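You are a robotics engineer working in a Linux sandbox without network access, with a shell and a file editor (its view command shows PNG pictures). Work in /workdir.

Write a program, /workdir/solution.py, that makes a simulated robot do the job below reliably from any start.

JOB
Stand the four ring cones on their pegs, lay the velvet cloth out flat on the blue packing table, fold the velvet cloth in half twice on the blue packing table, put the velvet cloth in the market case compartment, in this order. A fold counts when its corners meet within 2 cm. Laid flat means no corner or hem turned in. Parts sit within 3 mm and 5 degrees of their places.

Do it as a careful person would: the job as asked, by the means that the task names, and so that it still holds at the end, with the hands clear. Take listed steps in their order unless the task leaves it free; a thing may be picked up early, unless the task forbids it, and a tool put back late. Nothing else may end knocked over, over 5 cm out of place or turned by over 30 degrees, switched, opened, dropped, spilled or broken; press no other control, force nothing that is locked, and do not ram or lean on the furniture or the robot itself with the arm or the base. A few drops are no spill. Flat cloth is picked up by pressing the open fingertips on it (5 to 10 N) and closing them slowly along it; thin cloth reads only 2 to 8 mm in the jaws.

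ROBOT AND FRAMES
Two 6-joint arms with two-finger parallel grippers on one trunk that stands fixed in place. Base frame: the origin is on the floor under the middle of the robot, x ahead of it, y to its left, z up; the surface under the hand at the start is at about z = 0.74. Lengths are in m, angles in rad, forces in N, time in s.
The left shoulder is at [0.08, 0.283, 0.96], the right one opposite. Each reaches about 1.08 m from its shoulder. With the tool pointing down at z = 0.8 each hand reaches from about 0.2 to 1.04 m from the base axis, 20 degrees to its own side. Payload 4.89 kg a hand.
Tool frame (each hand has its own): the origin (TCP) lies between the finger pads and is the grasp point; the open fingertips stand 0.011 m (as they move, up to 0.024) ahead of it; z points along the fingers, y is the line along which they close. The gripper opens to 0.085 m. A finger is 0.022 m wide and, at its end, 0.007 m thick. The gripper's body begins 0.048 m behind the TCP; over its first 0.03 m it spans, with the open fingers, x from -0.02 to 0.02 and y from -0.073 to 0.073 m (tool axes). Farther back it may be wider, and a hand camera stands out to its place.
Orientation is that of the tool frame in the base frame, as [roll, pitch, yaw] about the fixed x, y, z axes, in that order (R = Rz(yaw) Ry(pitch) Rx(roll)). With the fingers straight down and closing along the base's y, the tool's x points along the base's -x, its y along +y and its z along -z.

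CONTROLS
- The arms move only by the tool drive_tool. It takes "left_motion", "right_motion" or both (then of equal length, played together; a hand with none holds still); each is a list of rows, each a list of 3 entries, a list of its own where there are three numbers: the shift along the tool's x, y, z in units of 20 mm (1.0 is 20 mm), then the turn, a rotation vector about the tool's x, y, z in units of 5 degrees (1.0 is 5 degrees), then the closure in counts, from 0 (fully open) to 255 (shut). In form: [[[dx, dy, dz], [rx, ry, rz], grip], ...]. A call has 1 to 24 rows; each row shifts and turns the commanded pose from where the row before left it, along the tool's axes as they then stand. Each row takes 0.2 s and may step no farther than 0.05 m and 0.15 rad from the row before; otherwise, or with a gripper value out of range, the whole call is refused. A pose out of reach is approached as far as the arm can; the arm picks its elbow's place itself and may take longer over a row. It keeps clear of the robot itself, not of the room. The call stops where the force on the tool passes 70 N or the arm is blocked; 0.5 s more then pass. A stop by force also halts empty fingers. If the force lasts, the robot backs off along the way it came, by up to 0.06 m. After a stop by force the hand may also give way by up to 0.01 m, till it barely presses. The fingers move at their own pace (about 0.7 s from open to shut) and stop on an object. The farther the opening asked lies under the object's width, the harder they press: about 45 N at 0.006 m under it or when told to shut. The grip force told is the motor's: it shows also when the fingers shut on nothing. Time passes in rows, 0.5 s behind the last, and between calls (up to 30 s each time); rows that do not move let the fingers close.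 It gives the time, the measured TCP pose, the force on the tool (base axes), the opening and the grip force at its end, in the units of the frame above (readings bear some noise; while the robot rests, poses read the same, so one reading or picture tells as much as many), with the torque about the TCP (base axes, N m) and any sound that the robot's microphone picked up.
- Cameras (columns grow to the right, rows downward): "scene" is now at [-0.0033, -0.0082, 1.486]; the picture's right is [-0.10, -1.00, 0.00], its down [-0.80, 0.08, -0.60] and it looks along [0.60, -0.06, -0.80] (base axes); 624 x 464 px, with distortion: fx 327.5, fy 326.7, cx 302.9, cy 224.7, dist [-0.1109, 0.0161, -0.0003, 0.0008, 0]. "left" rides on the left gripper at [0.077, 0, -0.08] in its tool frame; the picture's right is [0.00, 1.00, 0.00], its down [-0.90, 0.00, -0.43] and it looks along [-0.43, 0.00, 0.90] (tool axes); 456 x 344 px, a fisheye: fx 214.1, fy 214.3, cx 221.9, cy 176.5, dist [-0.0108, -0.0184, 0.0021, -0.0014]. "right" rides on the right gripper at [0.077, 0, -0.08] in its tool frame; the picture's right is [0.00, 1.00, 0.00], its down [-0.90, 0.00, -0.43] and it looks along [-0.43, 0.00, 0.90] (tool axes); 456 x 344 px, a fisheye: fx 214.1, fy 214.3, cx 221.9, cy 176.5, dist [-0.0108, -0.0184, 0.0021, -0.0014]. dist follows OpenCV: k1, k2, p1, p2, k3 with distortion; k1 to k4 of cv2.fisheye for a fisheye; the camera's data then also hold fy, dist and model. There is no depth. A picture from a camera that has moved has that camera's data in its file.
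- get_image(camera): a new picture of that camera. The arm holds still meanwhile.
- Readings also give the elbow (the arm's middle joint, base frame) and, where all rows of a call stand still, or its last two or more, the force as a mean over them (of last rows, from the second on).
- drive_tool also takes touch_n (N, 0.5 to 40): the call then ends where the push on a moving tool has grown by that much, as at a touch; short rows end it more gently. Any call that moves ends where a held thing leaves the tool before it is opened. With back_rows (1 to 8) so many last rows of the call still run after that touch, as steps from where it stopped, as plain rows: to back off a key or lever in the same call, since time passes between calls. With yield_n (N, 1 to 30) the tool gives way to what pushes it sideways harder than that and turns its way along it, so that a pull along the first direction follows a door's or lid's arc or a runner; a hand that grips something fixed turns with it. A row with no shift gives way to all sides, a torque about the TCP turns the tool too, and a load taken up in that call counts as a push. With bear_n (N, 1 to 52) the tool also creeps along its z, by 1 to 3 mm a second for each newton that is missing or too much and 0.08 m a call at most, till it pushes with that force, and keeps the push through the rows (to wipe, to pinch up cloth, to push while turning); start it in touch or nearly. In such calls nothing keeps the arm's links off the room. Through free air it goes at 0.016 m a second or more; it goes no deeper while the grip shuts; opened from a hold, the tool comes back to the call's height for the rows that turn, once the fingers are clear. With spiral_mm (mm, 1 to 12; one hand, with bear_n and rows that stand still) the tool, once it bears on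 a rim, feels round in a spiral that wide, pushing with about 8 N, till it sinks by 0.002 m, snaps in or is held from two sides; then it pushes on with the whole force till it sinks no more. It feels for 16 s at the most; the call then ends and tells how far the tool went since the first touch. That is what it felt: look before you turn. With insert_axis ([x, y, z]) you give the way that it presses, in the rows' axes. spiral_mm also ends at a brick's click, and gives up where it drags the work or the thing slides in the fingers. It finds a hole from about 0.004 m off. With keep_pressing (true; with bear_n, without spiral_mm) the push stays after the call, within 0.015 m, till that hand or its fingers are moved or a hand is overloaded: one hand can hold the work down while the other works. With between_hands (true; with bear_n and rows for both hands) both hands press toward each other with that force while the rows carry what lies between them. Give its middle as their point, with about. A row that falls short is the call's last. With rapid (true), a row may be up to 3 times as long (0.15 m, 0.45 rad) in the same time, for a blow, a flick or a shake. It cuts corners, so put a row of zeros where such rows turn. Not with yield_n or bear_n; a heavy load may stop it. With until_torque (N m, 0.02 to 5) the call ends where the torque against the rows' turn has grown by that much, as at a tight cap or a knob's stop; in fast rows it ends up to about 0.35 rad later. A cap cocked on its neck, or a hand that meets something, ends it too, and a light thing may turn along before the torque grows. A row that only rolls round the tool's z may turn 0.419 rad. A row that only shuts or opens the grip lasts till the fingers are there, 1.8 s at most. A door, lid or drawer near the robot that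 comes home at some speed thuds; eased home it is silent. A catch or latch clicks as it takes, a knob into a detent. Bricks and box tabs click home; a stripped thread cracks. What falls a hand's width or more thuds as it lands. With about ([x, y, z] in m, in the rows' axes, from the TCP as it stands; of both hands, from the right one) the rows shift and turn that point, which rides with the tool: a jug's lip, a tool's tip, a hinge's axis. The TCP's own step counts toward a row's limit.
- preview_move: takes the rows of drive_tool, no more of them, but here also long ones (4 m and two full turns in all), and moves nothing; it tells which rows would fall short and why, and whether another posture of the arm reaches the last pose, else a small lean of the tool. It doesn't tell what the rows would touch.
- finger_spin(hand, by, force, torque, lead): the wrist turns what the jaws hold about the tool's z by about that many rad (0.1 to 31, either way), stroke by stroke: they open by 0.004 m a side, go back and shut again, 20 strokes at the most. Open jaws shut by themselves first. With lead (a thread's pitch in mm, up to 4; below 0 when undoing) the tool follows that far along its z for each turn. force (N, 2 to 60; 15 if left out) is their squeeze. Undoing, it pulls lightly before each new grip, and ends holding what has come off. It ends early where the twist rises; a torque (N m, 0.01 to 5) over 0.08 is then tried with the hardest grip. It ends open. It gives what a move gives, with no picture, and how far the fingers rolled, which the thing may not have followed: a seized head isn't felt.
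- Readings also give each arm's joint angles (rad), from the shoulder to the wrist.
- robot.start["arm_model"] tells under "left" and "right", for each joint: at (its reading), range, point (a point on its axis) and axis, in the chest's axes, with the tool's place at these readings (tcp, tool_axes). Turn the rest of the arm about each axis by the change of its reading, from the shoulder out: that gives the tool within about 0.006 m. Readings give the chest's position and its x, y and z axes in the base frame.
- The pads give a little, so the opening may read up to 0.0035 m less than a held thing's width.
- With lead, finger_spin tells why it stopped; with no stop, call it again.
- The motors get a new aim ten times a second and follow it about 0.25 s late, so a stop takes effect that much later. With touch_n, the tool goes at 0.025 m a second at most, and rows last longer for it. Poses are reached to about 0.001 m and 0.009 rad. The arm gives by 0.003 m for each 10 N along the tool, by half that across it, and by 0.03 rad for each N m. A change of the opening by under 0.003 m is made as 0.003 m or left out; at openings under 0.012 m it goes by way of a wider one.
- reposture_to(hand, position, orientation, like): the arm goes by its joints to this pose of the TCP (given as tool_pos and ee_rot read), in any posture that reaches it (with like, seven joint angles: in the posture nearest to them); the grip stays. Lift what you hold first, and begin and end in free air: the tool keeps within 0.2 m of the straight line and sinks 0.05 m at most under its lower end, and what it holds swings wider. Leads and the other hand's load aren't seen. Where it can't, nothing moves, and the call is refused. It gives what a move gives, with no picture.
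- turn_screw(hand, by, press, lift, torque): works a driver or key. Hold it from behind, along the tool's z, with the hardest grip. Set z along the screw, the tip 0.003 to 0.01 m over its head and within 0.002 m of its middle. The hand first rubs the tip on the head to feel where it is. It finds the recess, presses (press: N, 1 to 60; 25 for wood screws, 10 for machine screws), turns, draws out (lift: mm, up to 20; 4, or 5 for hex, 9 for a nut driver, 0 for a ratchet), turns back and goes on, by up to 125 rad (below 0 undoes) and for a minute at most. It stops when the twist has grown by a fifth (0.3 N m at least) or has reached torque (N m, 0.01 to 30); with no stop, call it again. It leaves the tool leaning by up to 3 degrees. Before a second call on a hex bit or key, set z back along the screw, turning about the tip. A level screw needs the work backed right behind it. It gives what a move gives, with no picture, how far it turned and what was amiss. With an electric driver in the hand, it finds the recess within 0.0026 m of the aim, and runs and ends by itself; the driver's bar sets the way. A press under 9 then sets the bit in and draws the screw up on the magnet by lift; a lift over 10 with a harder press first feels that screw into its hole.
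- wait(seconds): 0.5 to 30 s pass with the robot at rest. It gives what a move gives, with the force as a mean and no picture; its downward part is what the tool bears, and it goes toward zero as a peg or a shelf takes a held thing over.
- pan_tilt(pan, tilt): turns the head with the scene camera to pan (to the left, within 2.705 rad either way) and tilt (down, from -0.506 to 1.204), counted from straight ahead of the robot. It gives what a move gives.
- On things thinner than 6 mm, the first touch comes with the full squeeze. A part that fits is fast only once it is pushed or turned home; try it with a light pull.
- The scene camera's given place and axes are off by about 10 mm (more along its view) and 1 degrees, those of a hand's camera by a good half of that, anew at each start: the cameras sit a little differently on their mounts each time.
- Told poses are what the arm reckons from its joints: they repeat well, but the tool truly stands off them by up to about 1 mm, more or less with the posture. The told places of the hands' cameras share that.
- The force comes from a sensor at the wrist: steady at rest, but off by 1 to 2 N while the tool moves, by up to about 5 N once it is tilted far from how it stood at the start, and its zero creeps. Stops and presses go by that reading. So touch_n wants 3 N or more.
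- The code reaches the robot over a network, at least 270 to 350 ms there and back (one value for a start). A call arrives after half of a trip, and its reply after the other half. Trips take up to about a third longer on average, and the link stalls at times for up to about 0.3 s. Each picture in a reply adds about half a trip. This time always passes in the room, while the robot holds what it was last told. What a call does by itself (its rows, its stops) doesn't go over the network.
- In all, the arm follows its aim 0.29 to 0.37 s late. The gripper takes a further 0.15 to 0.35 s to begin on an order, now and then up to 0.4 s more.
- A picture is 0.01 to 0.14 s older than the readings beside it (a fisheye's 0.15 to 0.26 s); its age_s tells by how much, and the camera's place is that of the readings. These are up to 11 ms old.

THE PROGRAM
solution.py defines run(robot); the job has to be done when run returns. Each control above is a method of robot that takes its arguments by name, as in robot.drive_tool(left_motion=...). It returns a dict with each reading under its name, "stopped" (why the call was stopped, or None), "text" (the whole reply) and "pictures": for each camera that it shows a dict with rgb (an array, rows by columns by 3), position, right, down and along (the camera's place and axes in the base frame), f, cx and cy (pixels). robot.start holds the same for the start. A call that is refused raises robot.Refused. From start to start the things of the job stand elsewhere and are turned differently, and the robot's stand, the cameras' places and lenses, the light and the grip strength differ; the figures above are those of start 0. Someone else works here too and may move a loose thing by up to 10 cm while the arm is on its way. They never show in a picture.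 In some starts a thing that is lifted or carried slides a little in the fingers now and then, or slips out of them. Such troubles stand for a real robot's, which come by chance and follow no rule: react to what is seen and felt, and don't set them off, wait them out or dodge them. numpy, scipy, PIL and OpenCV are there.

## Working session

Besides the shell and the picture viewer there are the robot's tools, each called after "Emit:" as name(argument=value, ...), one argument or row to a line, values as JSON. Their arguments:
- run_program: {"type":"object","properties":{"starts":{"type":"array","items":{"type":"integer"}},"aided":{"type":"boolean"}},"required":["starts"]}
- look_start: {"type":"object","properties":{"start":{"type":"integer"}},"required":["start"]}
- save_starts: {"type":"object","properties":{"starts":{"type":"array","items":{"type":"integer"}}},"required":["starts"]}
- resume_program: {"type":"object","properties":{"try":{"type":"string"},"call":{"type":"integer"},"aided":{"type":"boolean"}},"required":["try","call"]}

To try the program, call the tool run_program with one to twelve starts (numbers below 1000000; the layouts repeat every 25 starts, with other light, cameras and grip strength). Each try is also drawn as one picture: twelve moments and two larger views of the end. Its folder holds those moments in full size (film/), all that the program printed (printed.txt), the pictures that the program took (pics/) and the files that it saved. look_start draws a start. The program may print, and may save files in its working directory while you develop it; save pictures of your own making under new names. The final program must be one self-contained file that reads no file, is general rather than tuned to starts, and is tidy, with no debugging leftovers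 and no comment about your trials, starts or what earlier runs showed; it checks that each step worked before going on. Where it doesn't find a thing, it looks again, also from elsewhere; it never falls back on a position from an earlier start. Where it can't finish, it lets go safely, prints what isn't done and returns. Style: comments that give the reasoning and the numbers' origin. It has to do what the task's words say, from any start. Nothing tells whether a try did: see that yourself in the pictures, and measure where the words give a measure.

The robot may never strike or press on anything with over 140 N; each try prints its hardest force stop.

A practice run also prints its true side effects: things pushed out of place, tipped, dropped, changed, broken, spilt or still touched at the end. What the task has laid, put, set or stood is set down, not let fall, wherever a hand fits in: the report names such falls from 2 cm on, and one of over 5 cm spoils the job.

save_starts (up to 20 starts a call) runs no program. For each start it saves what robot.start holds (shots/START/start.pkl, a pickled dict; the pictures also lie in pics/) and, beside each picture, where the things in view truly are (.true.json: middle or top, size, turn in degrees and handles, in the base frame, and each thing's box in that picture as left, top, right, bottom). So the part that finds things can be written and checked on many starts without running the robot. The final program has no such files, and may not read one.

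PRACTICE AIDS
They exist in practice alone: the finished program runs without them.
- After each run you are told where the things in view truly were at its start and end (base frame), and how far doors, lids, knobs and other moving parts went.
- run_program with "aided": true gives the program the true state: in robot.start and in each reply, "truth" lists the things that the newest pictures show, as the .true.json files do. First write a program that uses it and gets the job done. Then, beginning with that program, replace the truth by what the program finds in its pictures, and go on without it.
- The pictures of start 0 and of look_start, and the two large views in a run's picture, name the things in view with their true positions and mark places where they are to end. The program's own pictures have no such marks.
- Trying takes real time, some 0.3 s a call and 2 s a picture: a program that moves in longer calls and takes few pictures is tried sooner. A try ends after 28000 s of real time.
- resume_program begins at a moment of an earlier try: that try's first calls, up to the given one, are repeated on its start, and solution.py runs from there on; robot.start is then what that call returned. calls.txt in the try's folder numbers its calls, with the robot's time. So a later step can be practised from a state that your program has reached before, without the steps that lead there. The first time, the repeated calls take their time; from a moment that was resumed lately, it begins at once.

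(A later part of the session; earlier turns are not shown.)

```bash
cd /workdir; ls; ls runs | tail -20; wc -l src/*.py; cat dev/build.sh; cat dev/x2.py
```

```text
__pycache__
dev
pics
runs
shots
solution.py
src
start0
view
011_start5
012_start1
012_start10
012_start12
012_start18
012_start21
012_start5
013_start5
014_start5
015_start5
016_start5
017_start5
018_start0
018_start17
018_start21
018_start5
019_start18
019_start21
019_start5
020_start5
  242 src/a_core.py
  487 src/b_see.py
  396 src/c_job.py
  305 src/d_cloth.py
    7 src/z_run.py
 1437 total
#!/bin/bash
# build.sh [extra files]: dev build with harness; build.sh final: clean build
cd /workdir
if [ "$1" = final ]; then cat src/*.py > solution.py; else cat src/*.py dev/harness.py "$@" > solution.py; fi
python3 -m py_compile solution.py && echo built
def dev_run(robot):
    k=layout(robot); tw=[(0,0),(-55,35),(-100,80),(-100,0)][k%4]; log('## variant',k,tw)
    ClothWork.TWIST=dict(left=np.radians(tw[0]),right=np.radians(tw[1]))
    _run(robot)
```

```bash
cd /workdir; cat src/a_core.py
```

```text
"""Ring cones onto their pegs; velvet cloth laid flat, folded twice and put into the case.

The left hand's camera does all the looking. It is first calibrated on the case, whose size is
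known, and every place used afterwards is measured in its pictures. Lengths are in m, angles in
rad, forces in N.
"""
import itertools
from collections import namedtuple

import cv2
import numpy as np
from scipy.ndimage import gaussian_filter1d, map_coordinates
from scipy.optimize import least_squares, minimize
from scipy.spatial.transform import Rotation

# ---------------------------------------------------------------- the robot (from its data sheet)
HANDS = ("left", "right")
ARM_BASE = {"left": np.array([0.06, 0.42, 0.96]), "right": np.array([0.06, -0.42, 0.96])}
SIDE_OFFSET, WRIST_OFFSET, TOOL_LENGTH = 0.134, 0.100, 0.242   # link lengths in arm_model
MAX_STRETCH = 0.806          # upper arm and forearm are 0.817 long; the elbow may not straighten
MAX_ROLL = np.radians(165)   # the last joint ends at 175 degrees
OPEN, SHUT = 0.085, 0.0
TIP_OPEN, TIP_SHUT = 0.011, 0.024      # fingertips ahead of the TCP
FINGER_HALF_WIDTH = 0.011
CAMERA_AT = np.array([0.077, 0.0, -0.08])
CAMERA_PITCH = 0.445         # the hand camera looks this far off the fingers' direction

# ---------------------------------------------------------------- the things (measured sizes)
TOP = 0.74                   # table top
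RIM = 0.010                  # white edging round its blue field
CASE_LENGTH, CASE_WIDTH, CASE_HEIGHT, WALL = 0.28, 0.22, 0.032, 0.006
DIVIDER_X, COMPARTMENT_X = 0.059, -0.039     # from the case's middle, toward the pegs
PEG_X, PEG_PITCH, PEG_HEIGHT = 0.098, 0.052, 0.016
BOARD_LENGTH, BOARD_WIDTH, BOARD_HEIGHT = 0.25, 0.056, 0.006
CONE_RADIUS, CONE_HEIGHT = 0.015, 0.080
CONE_PROFILE = np.array([[0.000, 0.0145], [0.032, 0.0150], [0.034, 0.0120], [0.046, 0.0110],
                         [0.048, 0.0085], [0.080, 0.0045]])   # height, radius
CLOTH_SIDE = 0.295

UP = np.array([0.0, 0.0, 1.0])
Pose = namedtuple("Pose", "p R width", defaults=[None])   # width None: the jaws stay as they are


class Mishap(Exception):
    """A move went wrong in a way that a new look and a new attempt can mend."""


class Unfinished(Exception):
    """The job can't be carried further."""


def unit(v):
    return np.asarray(v, float) / np.linalg.norm(v)


def level(heading):
    return np.array([np.cos(heading), np.sin(heading), 0.0])


def heading_of(v):
    return np.arctan2(v[1], v[0])


def wrap(angle):
    return (angle + np.pi) % (2 * np.pi) - np.pi


def at_height(p, z):
    return np.array([p[0], p[1], z])


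def turn(rotation_vector):
    return Rotation.from_rotvec(rotation_vector).as_matrix()


def down(yaw, lean=0.0, toward=None):
    """Fingers down, closing across the heading `yaw`, with the camera behind them on that heading.
    The fingertips swing out by `lean` toward the heading `toward` (left out: toward `yaw`)."""
    swing = np.cross(level(yaw if toward is None else toward), UP) * lean
    return turn(swing) @ turn(UP * yaw) @ np.diag([-1.0, 1.0, -1.0])


def azimuth(hand, pose):
    """Heading of the arm's plane, which passes beside the wrist by the side offset."""
    wrist = pose.p - TOOL_LENGTH * pose.R[:, 2] - ARM_BASE[hand]
    skew = np.arcsin(min(1.0, SIDE_OFFSET / np.hypot(wrist[0], wrist[1])))
    return heading_of(wrist) + (skew if hand == "left" else -skew)


def reaches(hand, pose):
    """Whether the elbow and the last joint allow this pose."""
    z = pose.R[:, 2]
    normal = np.cross(UP, level(azimuth(hand, pose)))
    link = unit(np.cross(z, normal))
    inward = -normal if hand == "left" else normal
    span = pose.p - TOOL_LENGTH * z - WRIST_OFFSET * link - SIDE_OFFSET * inward - ARM_BASE[hand]
    return np.linalg.norm(span) < MAX_STRETCH and -link @ pose.R[:, 0] > np.cos(MAX_ROLL)


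def leaning(hand, p, yaw, width=None):
    """The pose at p that is as upright as the arm's reach allows."""
    outward = heading_of(p - ARM_BASE[hand])
    for lean in np.arange(0.0, 1.0, 0.02):
        pose = Pose(p, down(yaw, lean, outward), width)
        if reaches(hand, pose):
            return pose
    raise Mishap("a place is out of reach")


def attitude(hand, pose):
    """Tilt (a level rotation vector) and yaw of a pose. The yaw is counted round the arm's own
    plane, so that blending two attitudes never turns the wrist through its end stop."""
    z = pose.R[:, 2]
    axis = np.cross(-UP, z)
    tilt = axis / max(np.linalg.norm(axis), 1e-9) * np.arctan2(np.linalg.norm(axis), -z[2])
    yaw = heading_of(-(turn(-tilt) @ pose.R)[:, 0])
    plane = azimuth(hand, pose)
    return np.array([tilt[0], tilt[1], plane + wrap(yaw - plane)])


def raised(pose, by):
    return pose._replace(p=pose.p + UP * by)


def fingertips_at(spot, R, width):
    """The pose that brings the lowest edge of the shut fingertips to `spot`."""
    edge = -np.clip(5 * R[2, 0], -1, 1) * FINGER_HALF_WIDTH * R[:, 0]
    return Pose(spot - TIP_SHUT * R[:, 2] - edge, R, width)


def tip_length(width):
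    """The fingertips swing on an arc: most of their advance comes early in the closing."""
    return TIP_SHUT - (TIP_SHUT - TIP_OPEN) * (width / OPEN) ** 3


def hand_boxes(width):
    """The hand as boxes (middle, half sizes) in the tool frame, fingers first."""
    tip, boxes = tip_length(width), []
    for side in (1, -1):
        boxes.append(([0, side * (width / 2 + 0.005), tip - 0.02], [FINGER_HALF_WIDTH, 0.005, 0.02]))
    for side in (1, -1):
        boxes.append(([0, side * (width / 2 + 0.014), tip - 0.05], [0.017, 0.014, 0.014]))
    boxes += [([0, 0, -0.075], [0.02, 0.052 + width / 4, 0.027]),      # knuckles
              ([-0.012, 0, -0.15], [0.052, 0.04, 0.06]),               # body with its plug
              ([0, 0, -0.25], [0.055, 0.055, 0.06]),                   # wrist
              (CAMERA_AT + [0.007, 0, -0.014], [0.021, 0.021, 0.021])]
    return np.array(boxes)


BOX_CORNERS = np.array([[x, y, z] for x in (-1, 1) for y in (-1, 1) for z in (-1, 1)])


def clearance(pose, obstacles):
    """Least gap between the hand and balls (x, y, z, radius), or, fingers apart, the table."""
    boxes = hand_boxes(pose.width)
    local = (obstacles[:, :3] - pose.p) @ pose.R
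    outside = np.maximum(np.abs(local[None] - boxes[:, None, 0]) - boxes[:, None, 1], 0.0)
    corners = boxes[2:, None, 0] + boxes[2:, None, 1] * BOX_CORNERS
    lowest = pose.p[2] + (corners @ pose.R[2]).min()
    return min((np.linalg.norm(outside, axis=2) - obstacles[:, 3]).min(), lowest - TOP)


def hand_balls(pose):
    """A hand as an obstacle to the other one."""
    boxes = hand_boxes(pose.width)
    return np.c_[pose.p + boxes[:, 0] @ pose.R.T, boxes[:, 1].max(1)]


class Arms:
    """Turns poses in the base frame into the rows of drive_tool and keeps the last readings."""
    MAX_ROWS, MAX_TURN = 24, 0.14

    def __init__(self, robot):
        self.robot, self.now = robot, robot.start
        self.width = {hand: min(OPEN, self.opening(hand)) for hand in HANDS}

    def pose(self, hand):
        R = Rotation.from_euler("xyz", self.now[hand + "_ee_rot"]).as_matrix()
        return Pose(np.array(self.now[hand + "_tool_pos"]), R)

    def opening(self, hand):
        return self.now[hand + "_opening"]

    def force(self, hand):
        return np.array(self.now[hand + "_ft_force"])

    def move(self, ways, step=0.045, rows=1, **options):
        """Lead each hand through its list of poses; two hands pass theirs at the same time.
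        Each leg takes at least `rows` rows. Returns why a call stopped, if it ended by feel."""
        state = {hand: self.pose(hand)._replace(width=self.width[hand]) for hand in ways}
        plan = {hand: [] for hand in ways}
        for goals in zip(*ways.values()):
            legs = {}
            for hand, goal in zip(ways, goals):
                if goal.width is None:
                    goal = goal._replace(width=state[hand].width)
                legs[hand] = (state[hand], goal, attitude(hand, state[hand]), attitude(hand, goal))
                state[hand] = goal
            count = max(max(np.linalg.norm(b.p - a.p) / step, np.linalg.norm(tb - ta) / self.MAX_TURN)
                        for a, b, ta, tb in legs.values())
            count = max(rows, int(np.ceil(count)))
            for hand, (a, b, ta, tb) in legs.items():
                R = a.R
                for share in np.arange(1, count + 1) / count:
                    t = ta + (tb - ta) * share
                    after = turn([t[0], t[1], 0.0]) @ down(t[2])
                    plan[hand].append((R.T @ (b.p - a.p) / count, Rotation.from_matrix(R.T @ after).as_rotvec(),
                                       a.width + (b.width - a.width) * share))
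                    R = after
        return self.play(plan, **options)

    def hold(self, hands, width=None, rows=1, **options):
        """Rows that stand still while the jaws go to `width` at an even pace."""
        plan = {}
        for hand in hands:
            start = self.width[hand]
            widths = np.linspace(start, start if width is None else width, rows + 1)[1:]
            plan[hand] = [(np.zeros(3), np.zeros(3), w) for w in widths]
        return self.play(plan, **options)

    def play(self, plan, **options):
        by_feel = "touch_n" in options or "spiral_mm" in options
        for first in range(0, len(next(iter(plan.values()))), self.MAX_ROWS):
            motions = {}
            for hand, rows in plan.items():
                rows = rows[first:first + self.MAX_ROWS]
                motions[hand + "_motion"] = [[(shift / 0.02).tolist(), (np.degrees(spin) / 5).tolist(),
                                              float(np.clip(255 * (1 - width / OPEN), 0, 255))]
                                             for shift, spin, width in rows]
                self.width[hand] = rows[-1][2]
            self.now = self.robot.drive_tool(**motions, **options)
            stopped = self.now["stopped"]
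            if stopped and by_feel and "left the tool" not in stopped and "its limit" not in stopped:
                return stopped
            if stopped:
                raise Mishap(stopped)
            if "out of reach" in self.now["text"]:      # a row that falls short ends its call
                raise Mishap("a pose was out of reach")
        return None

    def lift(self, hands, by, **options):
        return self.move({hand: [raised(self.pose(hand), by)] for hand in hands}, **options)
```

```bash
cd /workdir; cat src/d_cloth.py src/z_run.py
```

```text
class ClothWork:
    """Steps two to four: lay the cloth out, fold it twice, put it into the compartment.

    All of it is done in the table's near corner, the only part that both hands reach well. The case
    and the cones' board are slid aside for that, and back afterwards. The table's two edges do the
    smoothing: cloth that hangs over an edge and is drawn on over it comes to lie straight."""
    PRESS = 7                      # within the 5 to 10 N that pick up cloth
    LAYER = 0.003                  # height that each layer adds
    FLAT_AT = (0.162, -0.168)      # middle of the laid-out cloth, 15 and 20 mm inside the edges
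    # The case begins this far along the table while the heap, just beyond it, is picked up; and
    # this far while the cloth is spread and folded.
    CASE_FIRST, CASE_LATER = 0.29, 0.43
    TWIST = {"left": 0.0, "right": 0.0}
    # At a corner both fingertips just land on the cloth, so that they take no other layer with it.
    CORNER_INSIDE, CORNER_WIDTH = 0.022, 0.046

    def __init__(self, bench):
        self.bench, self.arms, self.table = bench, bench.arms, bench.table
        self.seen = None
        self.case_home = self.board_home = None

    def run(self):
        self.case_home = self.bench.near_wall()
        self.lay_flat()
        self.fold(self.table.y, 1)
        self.fold(-self.table.x, 2)
        self.tidy()
        self.stow()

    def find(self, layers=1, aside=0.0):
        """The cloth's whole outline: from above its last place, else from farther off."""
        for wide in ((0.55, 0.0), (0.2, 0.0), (0.55, -0.2), (0.75, 0.0), (0.2, -0.2)):
            for near in (True, False):
                if near and self.seen is None:
                    continue
                place = (*wide, 0.42)
                if near:
                    x, y = self.table.local(self.seen.points).T
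                    place = ((x.min() + x.max()) / 2 + aside, y.max(), 0.33)
                view = self.bench.look_from_front(*place)
                self.seen, whole = find_cloth(view, self.table, TOP + layers * self.LAYER)
                if whole and (near or wide[0] == 0.2):
                    return self.seen
        raise Unfinished("the cloth wasn't found")

    def lay_flat(self):
        strokes = 0
        for _ in range(24):
            try:
                cloth = self.find()
                points, outward, short = cloth.shortfalls(CLOTH_SIDE, CLOTH_SIDE)
                if self.table.local(cloth.points)[:, 1].max() > RIM / 2:
                    self.draw_on()
                    strokes = 0
                elif cloth.area < 0.85 * CLOTH_SIDE ** 2 or (strokes >= 4 and short.max() > 0.014):
                    self.drape(cloth)
                elif strokes == 0:
                    # Pinching creases a corner, and a curl of 45 degrees hardly shows from above.
                    for side in (1, -1):
                        front = np.argmax(points @ (side * self.table.x + self.table.y))
                        self.smooth(points[front], outward[front], short[front])
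                    strokes = 1
                elif short.max() > 0.014:
                    worst = np.argmax(short)
                    self.smooth(points[worst], outward[worst], short[worst])
                    strokes += 1
                else:
                    return
            except Mishap as mishap:
                print("laying out, trying again:", mishap)
                self.set_down()
        raise Unfinished("the cloth isn't laid flat")

    def smooth(self, point, outward, short):
        """Stroke outward with the shut fingers, just clear of the cloth, so as to turn back what is
        turned over; then press it flat. A flap reaches twice as far in as the outline stays behind."""
        R = min((down(heading_of(outward) + side) for side in (np.pi / 2, -np.pi / 2)),
                key=lambda R: abs(attitude("left", Pose(point, R))[2] - azimuth("left", Pose(point, R))))
        start, end = (fingertips_at(point - inside * outward + 0.003 * UP, R, SHUT)
                      for inside in (2 * max(short, 0.01) + 0.03, 0.011))
        self.bench.travel(left=raised(start, 0.03))
        self.arms.move({"left": [start, end]}, step=0.008)
        self.arms.hold(["left"], rows=6, bear_n=5)
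        self.arms.lift(["left"], 0.04, step=0.02)

    def set_down(self):
        """After a mishap, lay down what a hand still holds instead of letting it fall."""
        arms, table = self.arms, self.table
        holding = [hand for hand in HANDS if arms.width[hand] < 0.002 and arms.opening(hand) > 0.0012]
        for _ in range(3):
            try:
                if holding:
                    middle = np.mean([arms.pose(hand).p for hand in HANDS], axis=0)
                    over = table.point(*self.FLAT_AT, middle[2])
                    way = [over, at_height(over + 0.3 * (middle[2] - TOP) * table.y, TOP + 0.04)]
                    self.carry(self.pair()[1], way, step=0.03)
                break
            except Mishap:
                continue
        self.bench.free_hands()

    def free_corners(self, cloth):
        """Two corners that may share a hem, the one for the left hand first. A bump of the heap
        looks like a corner too, but moves against the table when seen from elsewhere."""
        other = self.find(aside=0.2 if self.table.local(cloth.middle)[0] < 0.45 else -0.2).corners()
        scored = []
        for corner in cloth.corners():
            moved = min((np.linalg.norm(corner.point - twin.point) for twin in other), default=1.0)
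            scored.append((abs(corner.angle - np.pi / 2) + min(1.0, moved / 0.012) ** 2, corner))
        pairs = []
        for (doubt, left), (other_doubt, right) in itertools.permutations(scored, 2):
            span = np.linalg.norm(left.point - right.point)
            if 0.15 < span < CLOTH_SIDE + 0.01 and (left.point - right.point) @ level(1.2) > 0:
                pairs.append((doubt + other_doubt - 2 * span, left, right))
        return [pair[1:] for pair in sorted(pairs, key=lambda pair: pair[0])]

    def corner_pinch(self, hand, corner, obstacles):
        """The best pose for pinching a corner, or None. The hand leans only about the line of its
        jaws, so that both fingertips press; closing along the corner's diagonal is the cleanest."""
        spot = at_height(corner.point + self.CORNER_INSIDE * corner.inward, TOP)
        options = []
        for yaw in np.radians(np.arange(0, 360, 6)):
            for lean in np.arange(0, 0.7, 0.02):
                pose = fingertips_at(spot, down(yaw, lean), self.CORNER_WIDTH)
                if reaches(hand, pose) and reaches(hand, raised(pose, 0.06)):
                    room = min(clearance(raised(pose, up), obstacles) for up in (0.002, 0.05))
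                    if room > -0.003 and self.bench.off_the_wall(hand, pose):
                        turned = abs(wrap(yaw - azimuth(hand, pose)))
                        options.append((40 * min(room, 0.015) + 0.3 * abs(pose.R[:, 1] @ corner.inward)
                                        - lean - 0.1 * turned, pose))
                    break
        return max(options, key=lambda option: option[0])[1] if options else None

    def pinch(self, cloth, poses, rows):
        """Press both hands on the cloth and close them. Quick fingers would pull it askew."""
        bench, arms = self.bench, self.arms
        bench.travel(**{hand: raised(pose, 0.06) for hand, pose in poses.items()})
        if not cloth.agrees_with(bench.picture(), poses["left"].p):
            raise Mishap("the cloth is no longer where it was")
        arms.move({hand: [raised(pose, 0.004)] for hand, pose in poses.items()}, step=0.02)
        arms.hold(HANDS, rows=8, bear_n=self.PRESS)
        arms.hold(HANDS, 0.011, rows=rows, bear_n=self.PRESS)
        arms.hold(HANDS, SHUT, rows=2)       # shutting under the press would give a weak grip
        if min(arms.opening(hand) for hand in HANDS) < 0.0012:
            raise Mishap("a hand has no cloth")

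    def pair(self):
        """The middle between the hands, and the way from the right hand to the left."""
        left, right = (self.arms.pose(hand).p for hand in HANDS)
        return (left + right) / 2, at_height(left - right, 0)

    def carry(self, across, way, **options):
        """Lead the hands' middle through the points of `way`, as one body whose line from the right
        hand to the left lies along `across`."""
        middle, span = self.pair()
        Q = turn(UP * wrap(heading_of(across) - heading_of(span)))
        poses = {hand: self.arms.pose(hand) for hand in HANDS}
        self.arms.move({hand: [Pose(p + Q @ (pose.p - middle), Q @ pose.R) for p in way]
                        for hand, pose in poses.items()}, **options)

    def drape(self, cloth):
        """Lift the cloth by two corners so that it hangs open, and lay it over the front edge. The
        pinched corners are let go beyond the edge, where they fall open by themselves."""
        bench, arms, table = self.bench, self.arms, self.table
        if table.local(cloth.middle)[0] > bench.near_wall():
            bench.slide_case(self.CASE_FIRST)
            cloth = self.find()
        else:
            self.make_room()
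        obstacles = bench.obstacles(bench.seated_cones())
        for corners in self.free_corners(cloth):
            left = self.corner_pinch("left", corners[0], obstacles)
            right = left and self.corner_pinch("right", corners[1], np.vstack([obstacles, hand_balls(left)]))
            if right:
                break
        else:
            raise Mishap("no two corners are within reach")
        self.pinch(cloth, {"left": left, "right": right}, 4)

        middle, span = self.pair()
        yaws = {hand: attitude(hand, arms.pose(hand))[2] for hand in HANDS}

        def held(p, across, spread):
            twist = wrap(heading_of(across) - heading_of(span))
            return [leaning(hand, p + side * spread / 2 * unit(across), yaws[hand] + twist + self.TWIST[hand] * (p[2] > 1.1 or across is not span))
                    for hand, side in zip(HANDS, (1, -1))]

        def lead(pairs, **options):
            return arms.move(dict(zip(HANDS, zip(*pairs))), **options)

        start = min(np.linalg.norm(span), 0.2)       # each pinch takes up to 40 mm of the hem
        x = min(self.FLAT_AT[0], bench.near_wall() - 0.165)
        over = table.point(x, -0.28, 1.13)           # the hanging cloth clears the cones
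        toward = at_height(over - middle, 0)
        rise = [at_height(middle + min(1.0, drawn / np.linalg.norm(toward)) * toward, z)
                for drawn, z in ((0.012, 0.83), (0.07, 0.98), (0.17, 1.12))]
        lead([held(p, span, start) for p in rise], step=0.03)
        lead([held(over, table.x, start)], step=0.03)
        lead([held(over, table.x, CLOTH_SIDE - 0.04)], step=0.002, touch_n=6)
        spread = np.linalg.norm(self.pair()[1])
        self.hanging()
        way = [table.point(x, y, z) for y, z in ((-0.3, 1.03), (-0.22, 0.985), (-0.1, 0.89), (0.0, 0.8), (0.045, 0.772))]
        lead([held(p, table.x, spread) for p in way], step=0.03)
        arms.hold(HANDS, 0.05)
        arms.lift(HANDS, 0.1, step=0.03)
        bench.park_right()
        self.seen = Cloth(table.point([0.02, 0.3, 0.3, 0.02, 0.02], [-0.2, -0.2, 0.0, 0.0, -0.2]))

    def hanging(self):
        pass

    def make_room(self):
        bench = self.bench
        bench.slide_case(self.CASE_LATER)
        board = bench.find_board()
        if board is None:
            return
        ends = np.meshgrid(np.linspace(-1, 1, 26) * BOARD_LENGTH / 2, np.array([-1, 1]) * BOARD_WIDTH / 2)
        x, y = self.table.local(board.point(*ends)).reshape(-1, 2).T
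        shift = self.FLAT_AT[0] + CLOTH_SIDE / 2 + 0.01 - x[y > self.FLAT_AT[1] - CLOTH_SIDE / 2 - 0.01].min(initial=1.0)
        if shift > 0:
            self.board_home = self.board_home or board
            bench.slide_board(board, (shift + 0.015) * self.table.x)

    def draw_on(self):
        """Two shut hands press on the rear corners and draw the hanging part onto the table."""
        bench, arms, table = self.bench, self.arms, self.table
        self.make_room()
        cloth = self.find()
        left, right = (cloth.points[np.argmax(cloth.points @ (side * table.x - table.y))] for side in (1, -1))
        across = unit(left - right)
        inward = 0.02 * np.cross(UP, across)
        heading = heading_of(across)
        poses = {"left": fingertips_at(left - 0.03 * across + inward, down(heading - np.pi / 2), SHUT),
                 "right": fingertips_at(right + 0.03 * across + inward, down(heading), SHUT)}
        bench.travel(**{hand: raised(pose, 0.04) for hand, pose in poses.items()})
        arms.move({hand: [raised(pose, 0.002)] for hand, pose in poses.items()}, step=0.015)
        arms.hold(HANDS, rows=5, bear_n=4)
        goal = table.point(self.FLAT_AT[0], self.FLAT_AT[1] - CLOTH_SIDE / 2 + 0.02, self.pair()[0][2])
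        self.carry(table.x, [goal], step=0.012, bear_n=4)
        arms.lift(HANDS, 0.05, step=0.02)
        bench.park_right()

    def across_pinch(self, cloth, away, share, inside, width):
        """Poses that pinch a ridge across the direction `away`, at `share` of the cloth's length
        counted from the side that faces it. The cameras point outward; hands that come close
        lean apart."""
        a, b, c, d = cloth.hems(away)
        left, right = a + share * (d - a), b + share * (c - b)
        across = unit(left - right)
        lean = 0.0 if np.linalg.norm(left - right) > 0.2 else np.radians(10)
        return {"left": fingertips_at(left - inside * across, down(heading_of(-across), lean), width),
                "right": fingertips_at(right + inside * across, down(heading_of(across), lean), width)}

    def fold(self, away, layers):
        """Lift the cloth along its middle line, so that the halves hang together; then hang it
        beyond the table's edge that lies toward `away` and draw it back on."""
        bench, arms, table = self.bench, self.arms, self.table
        cloth = self.find(layers)
        # The lower half takes the outer way round the bend under the fingers, and falls short by a
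        # quarter circle of the halves' thickness; so it is made that much longer.
        share = 0.5 - (layers - 1) * self.LAYER / CLOTH_SIDE
        self.pinch(cloth, self.across_pinch(cloth, away, share, 0.018 if layers == 1 else 0.008, 0.05), 2 + 4 * layers)
        middle, span = self.pair()
        self.carry(span, [middle + 0.03 * UP, middle + 0.155 * UP], step=0.02)
        edge = middle - away * ((middle - table.origin) @ away)
        way = [at_height(edge + beyond * away, z) for beyond, z in
               ((0.04, 0.915), (0.04, 0.785), (0.0, 0.775), (-0.18, 0.772 + 0.002 * (layers - 1)))]
        self.carry(np.cross(away, UP), way, step=0.02)
        self.let_go(-away)

    def let_go(self, onward):
        """Open, and brush the pinched ridge down with the finger that follows."""
        self.arms.hold(HANDS, 0.04)
        middle, span = self.pair()
        self.carry(span, [middle + 0.03 * onward + 0.01 * UP, middle + 0.03 * onward + 0.08 * UP], step=0.02)
        self.bench.park_right()

    def tidy(self):
        bench = self.bench
        board = self.board_home and bench.find_board()
        if board:
            bench.slide_board(board, self.board_home.origin - board.origin)
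        bench.find_case_again()
        bench.slide_case(self.case_home)

    def stow(self):
        """Lift the folded cloth by its last fold, where all layers hang together, and lay it into
        the compartment the same way up."""
        bench, arms, table = self.bench, self.arms, self.table
        cloth = self.find(4)
        held = 0.025
        self.pinch(cloth, self.across_pinch(cloth, -table.x, 1 - held / (CLOTH_SIDE / 2), 0.012, 0.044), 10)
        middle, span = self.pair()
        self.carry(span, [middle + shift * table.x + up * UP for shift, up in ((-0.005, 0.025), (-0.08, 0.11), (-0.08, 0.18))],
                   step=0.02)
        end = COMPARTMENT_X + CLOTH_SIDE / 4 - held
        way = [bench.case.point(end + x, 0, z) for x, z in ((-0.11, 0.945), (-0.11, 0.895), (-0.085, 0.86), (-0.01, 0.79), (0.0, 0.779))]
        self.carry(bench.case.y, way, step=0.02)
        arms.hold(HANDS, 0.044, rows=3)
        arms.lift(HANDS, 0.1, step=0.02)
        bench.park_right()
        self.find(4)


def run(robot):
    bench = Bench(robot)
    bench.set_up()
    ConeWork(bench).run()
    ClothWork(bench).run()
```

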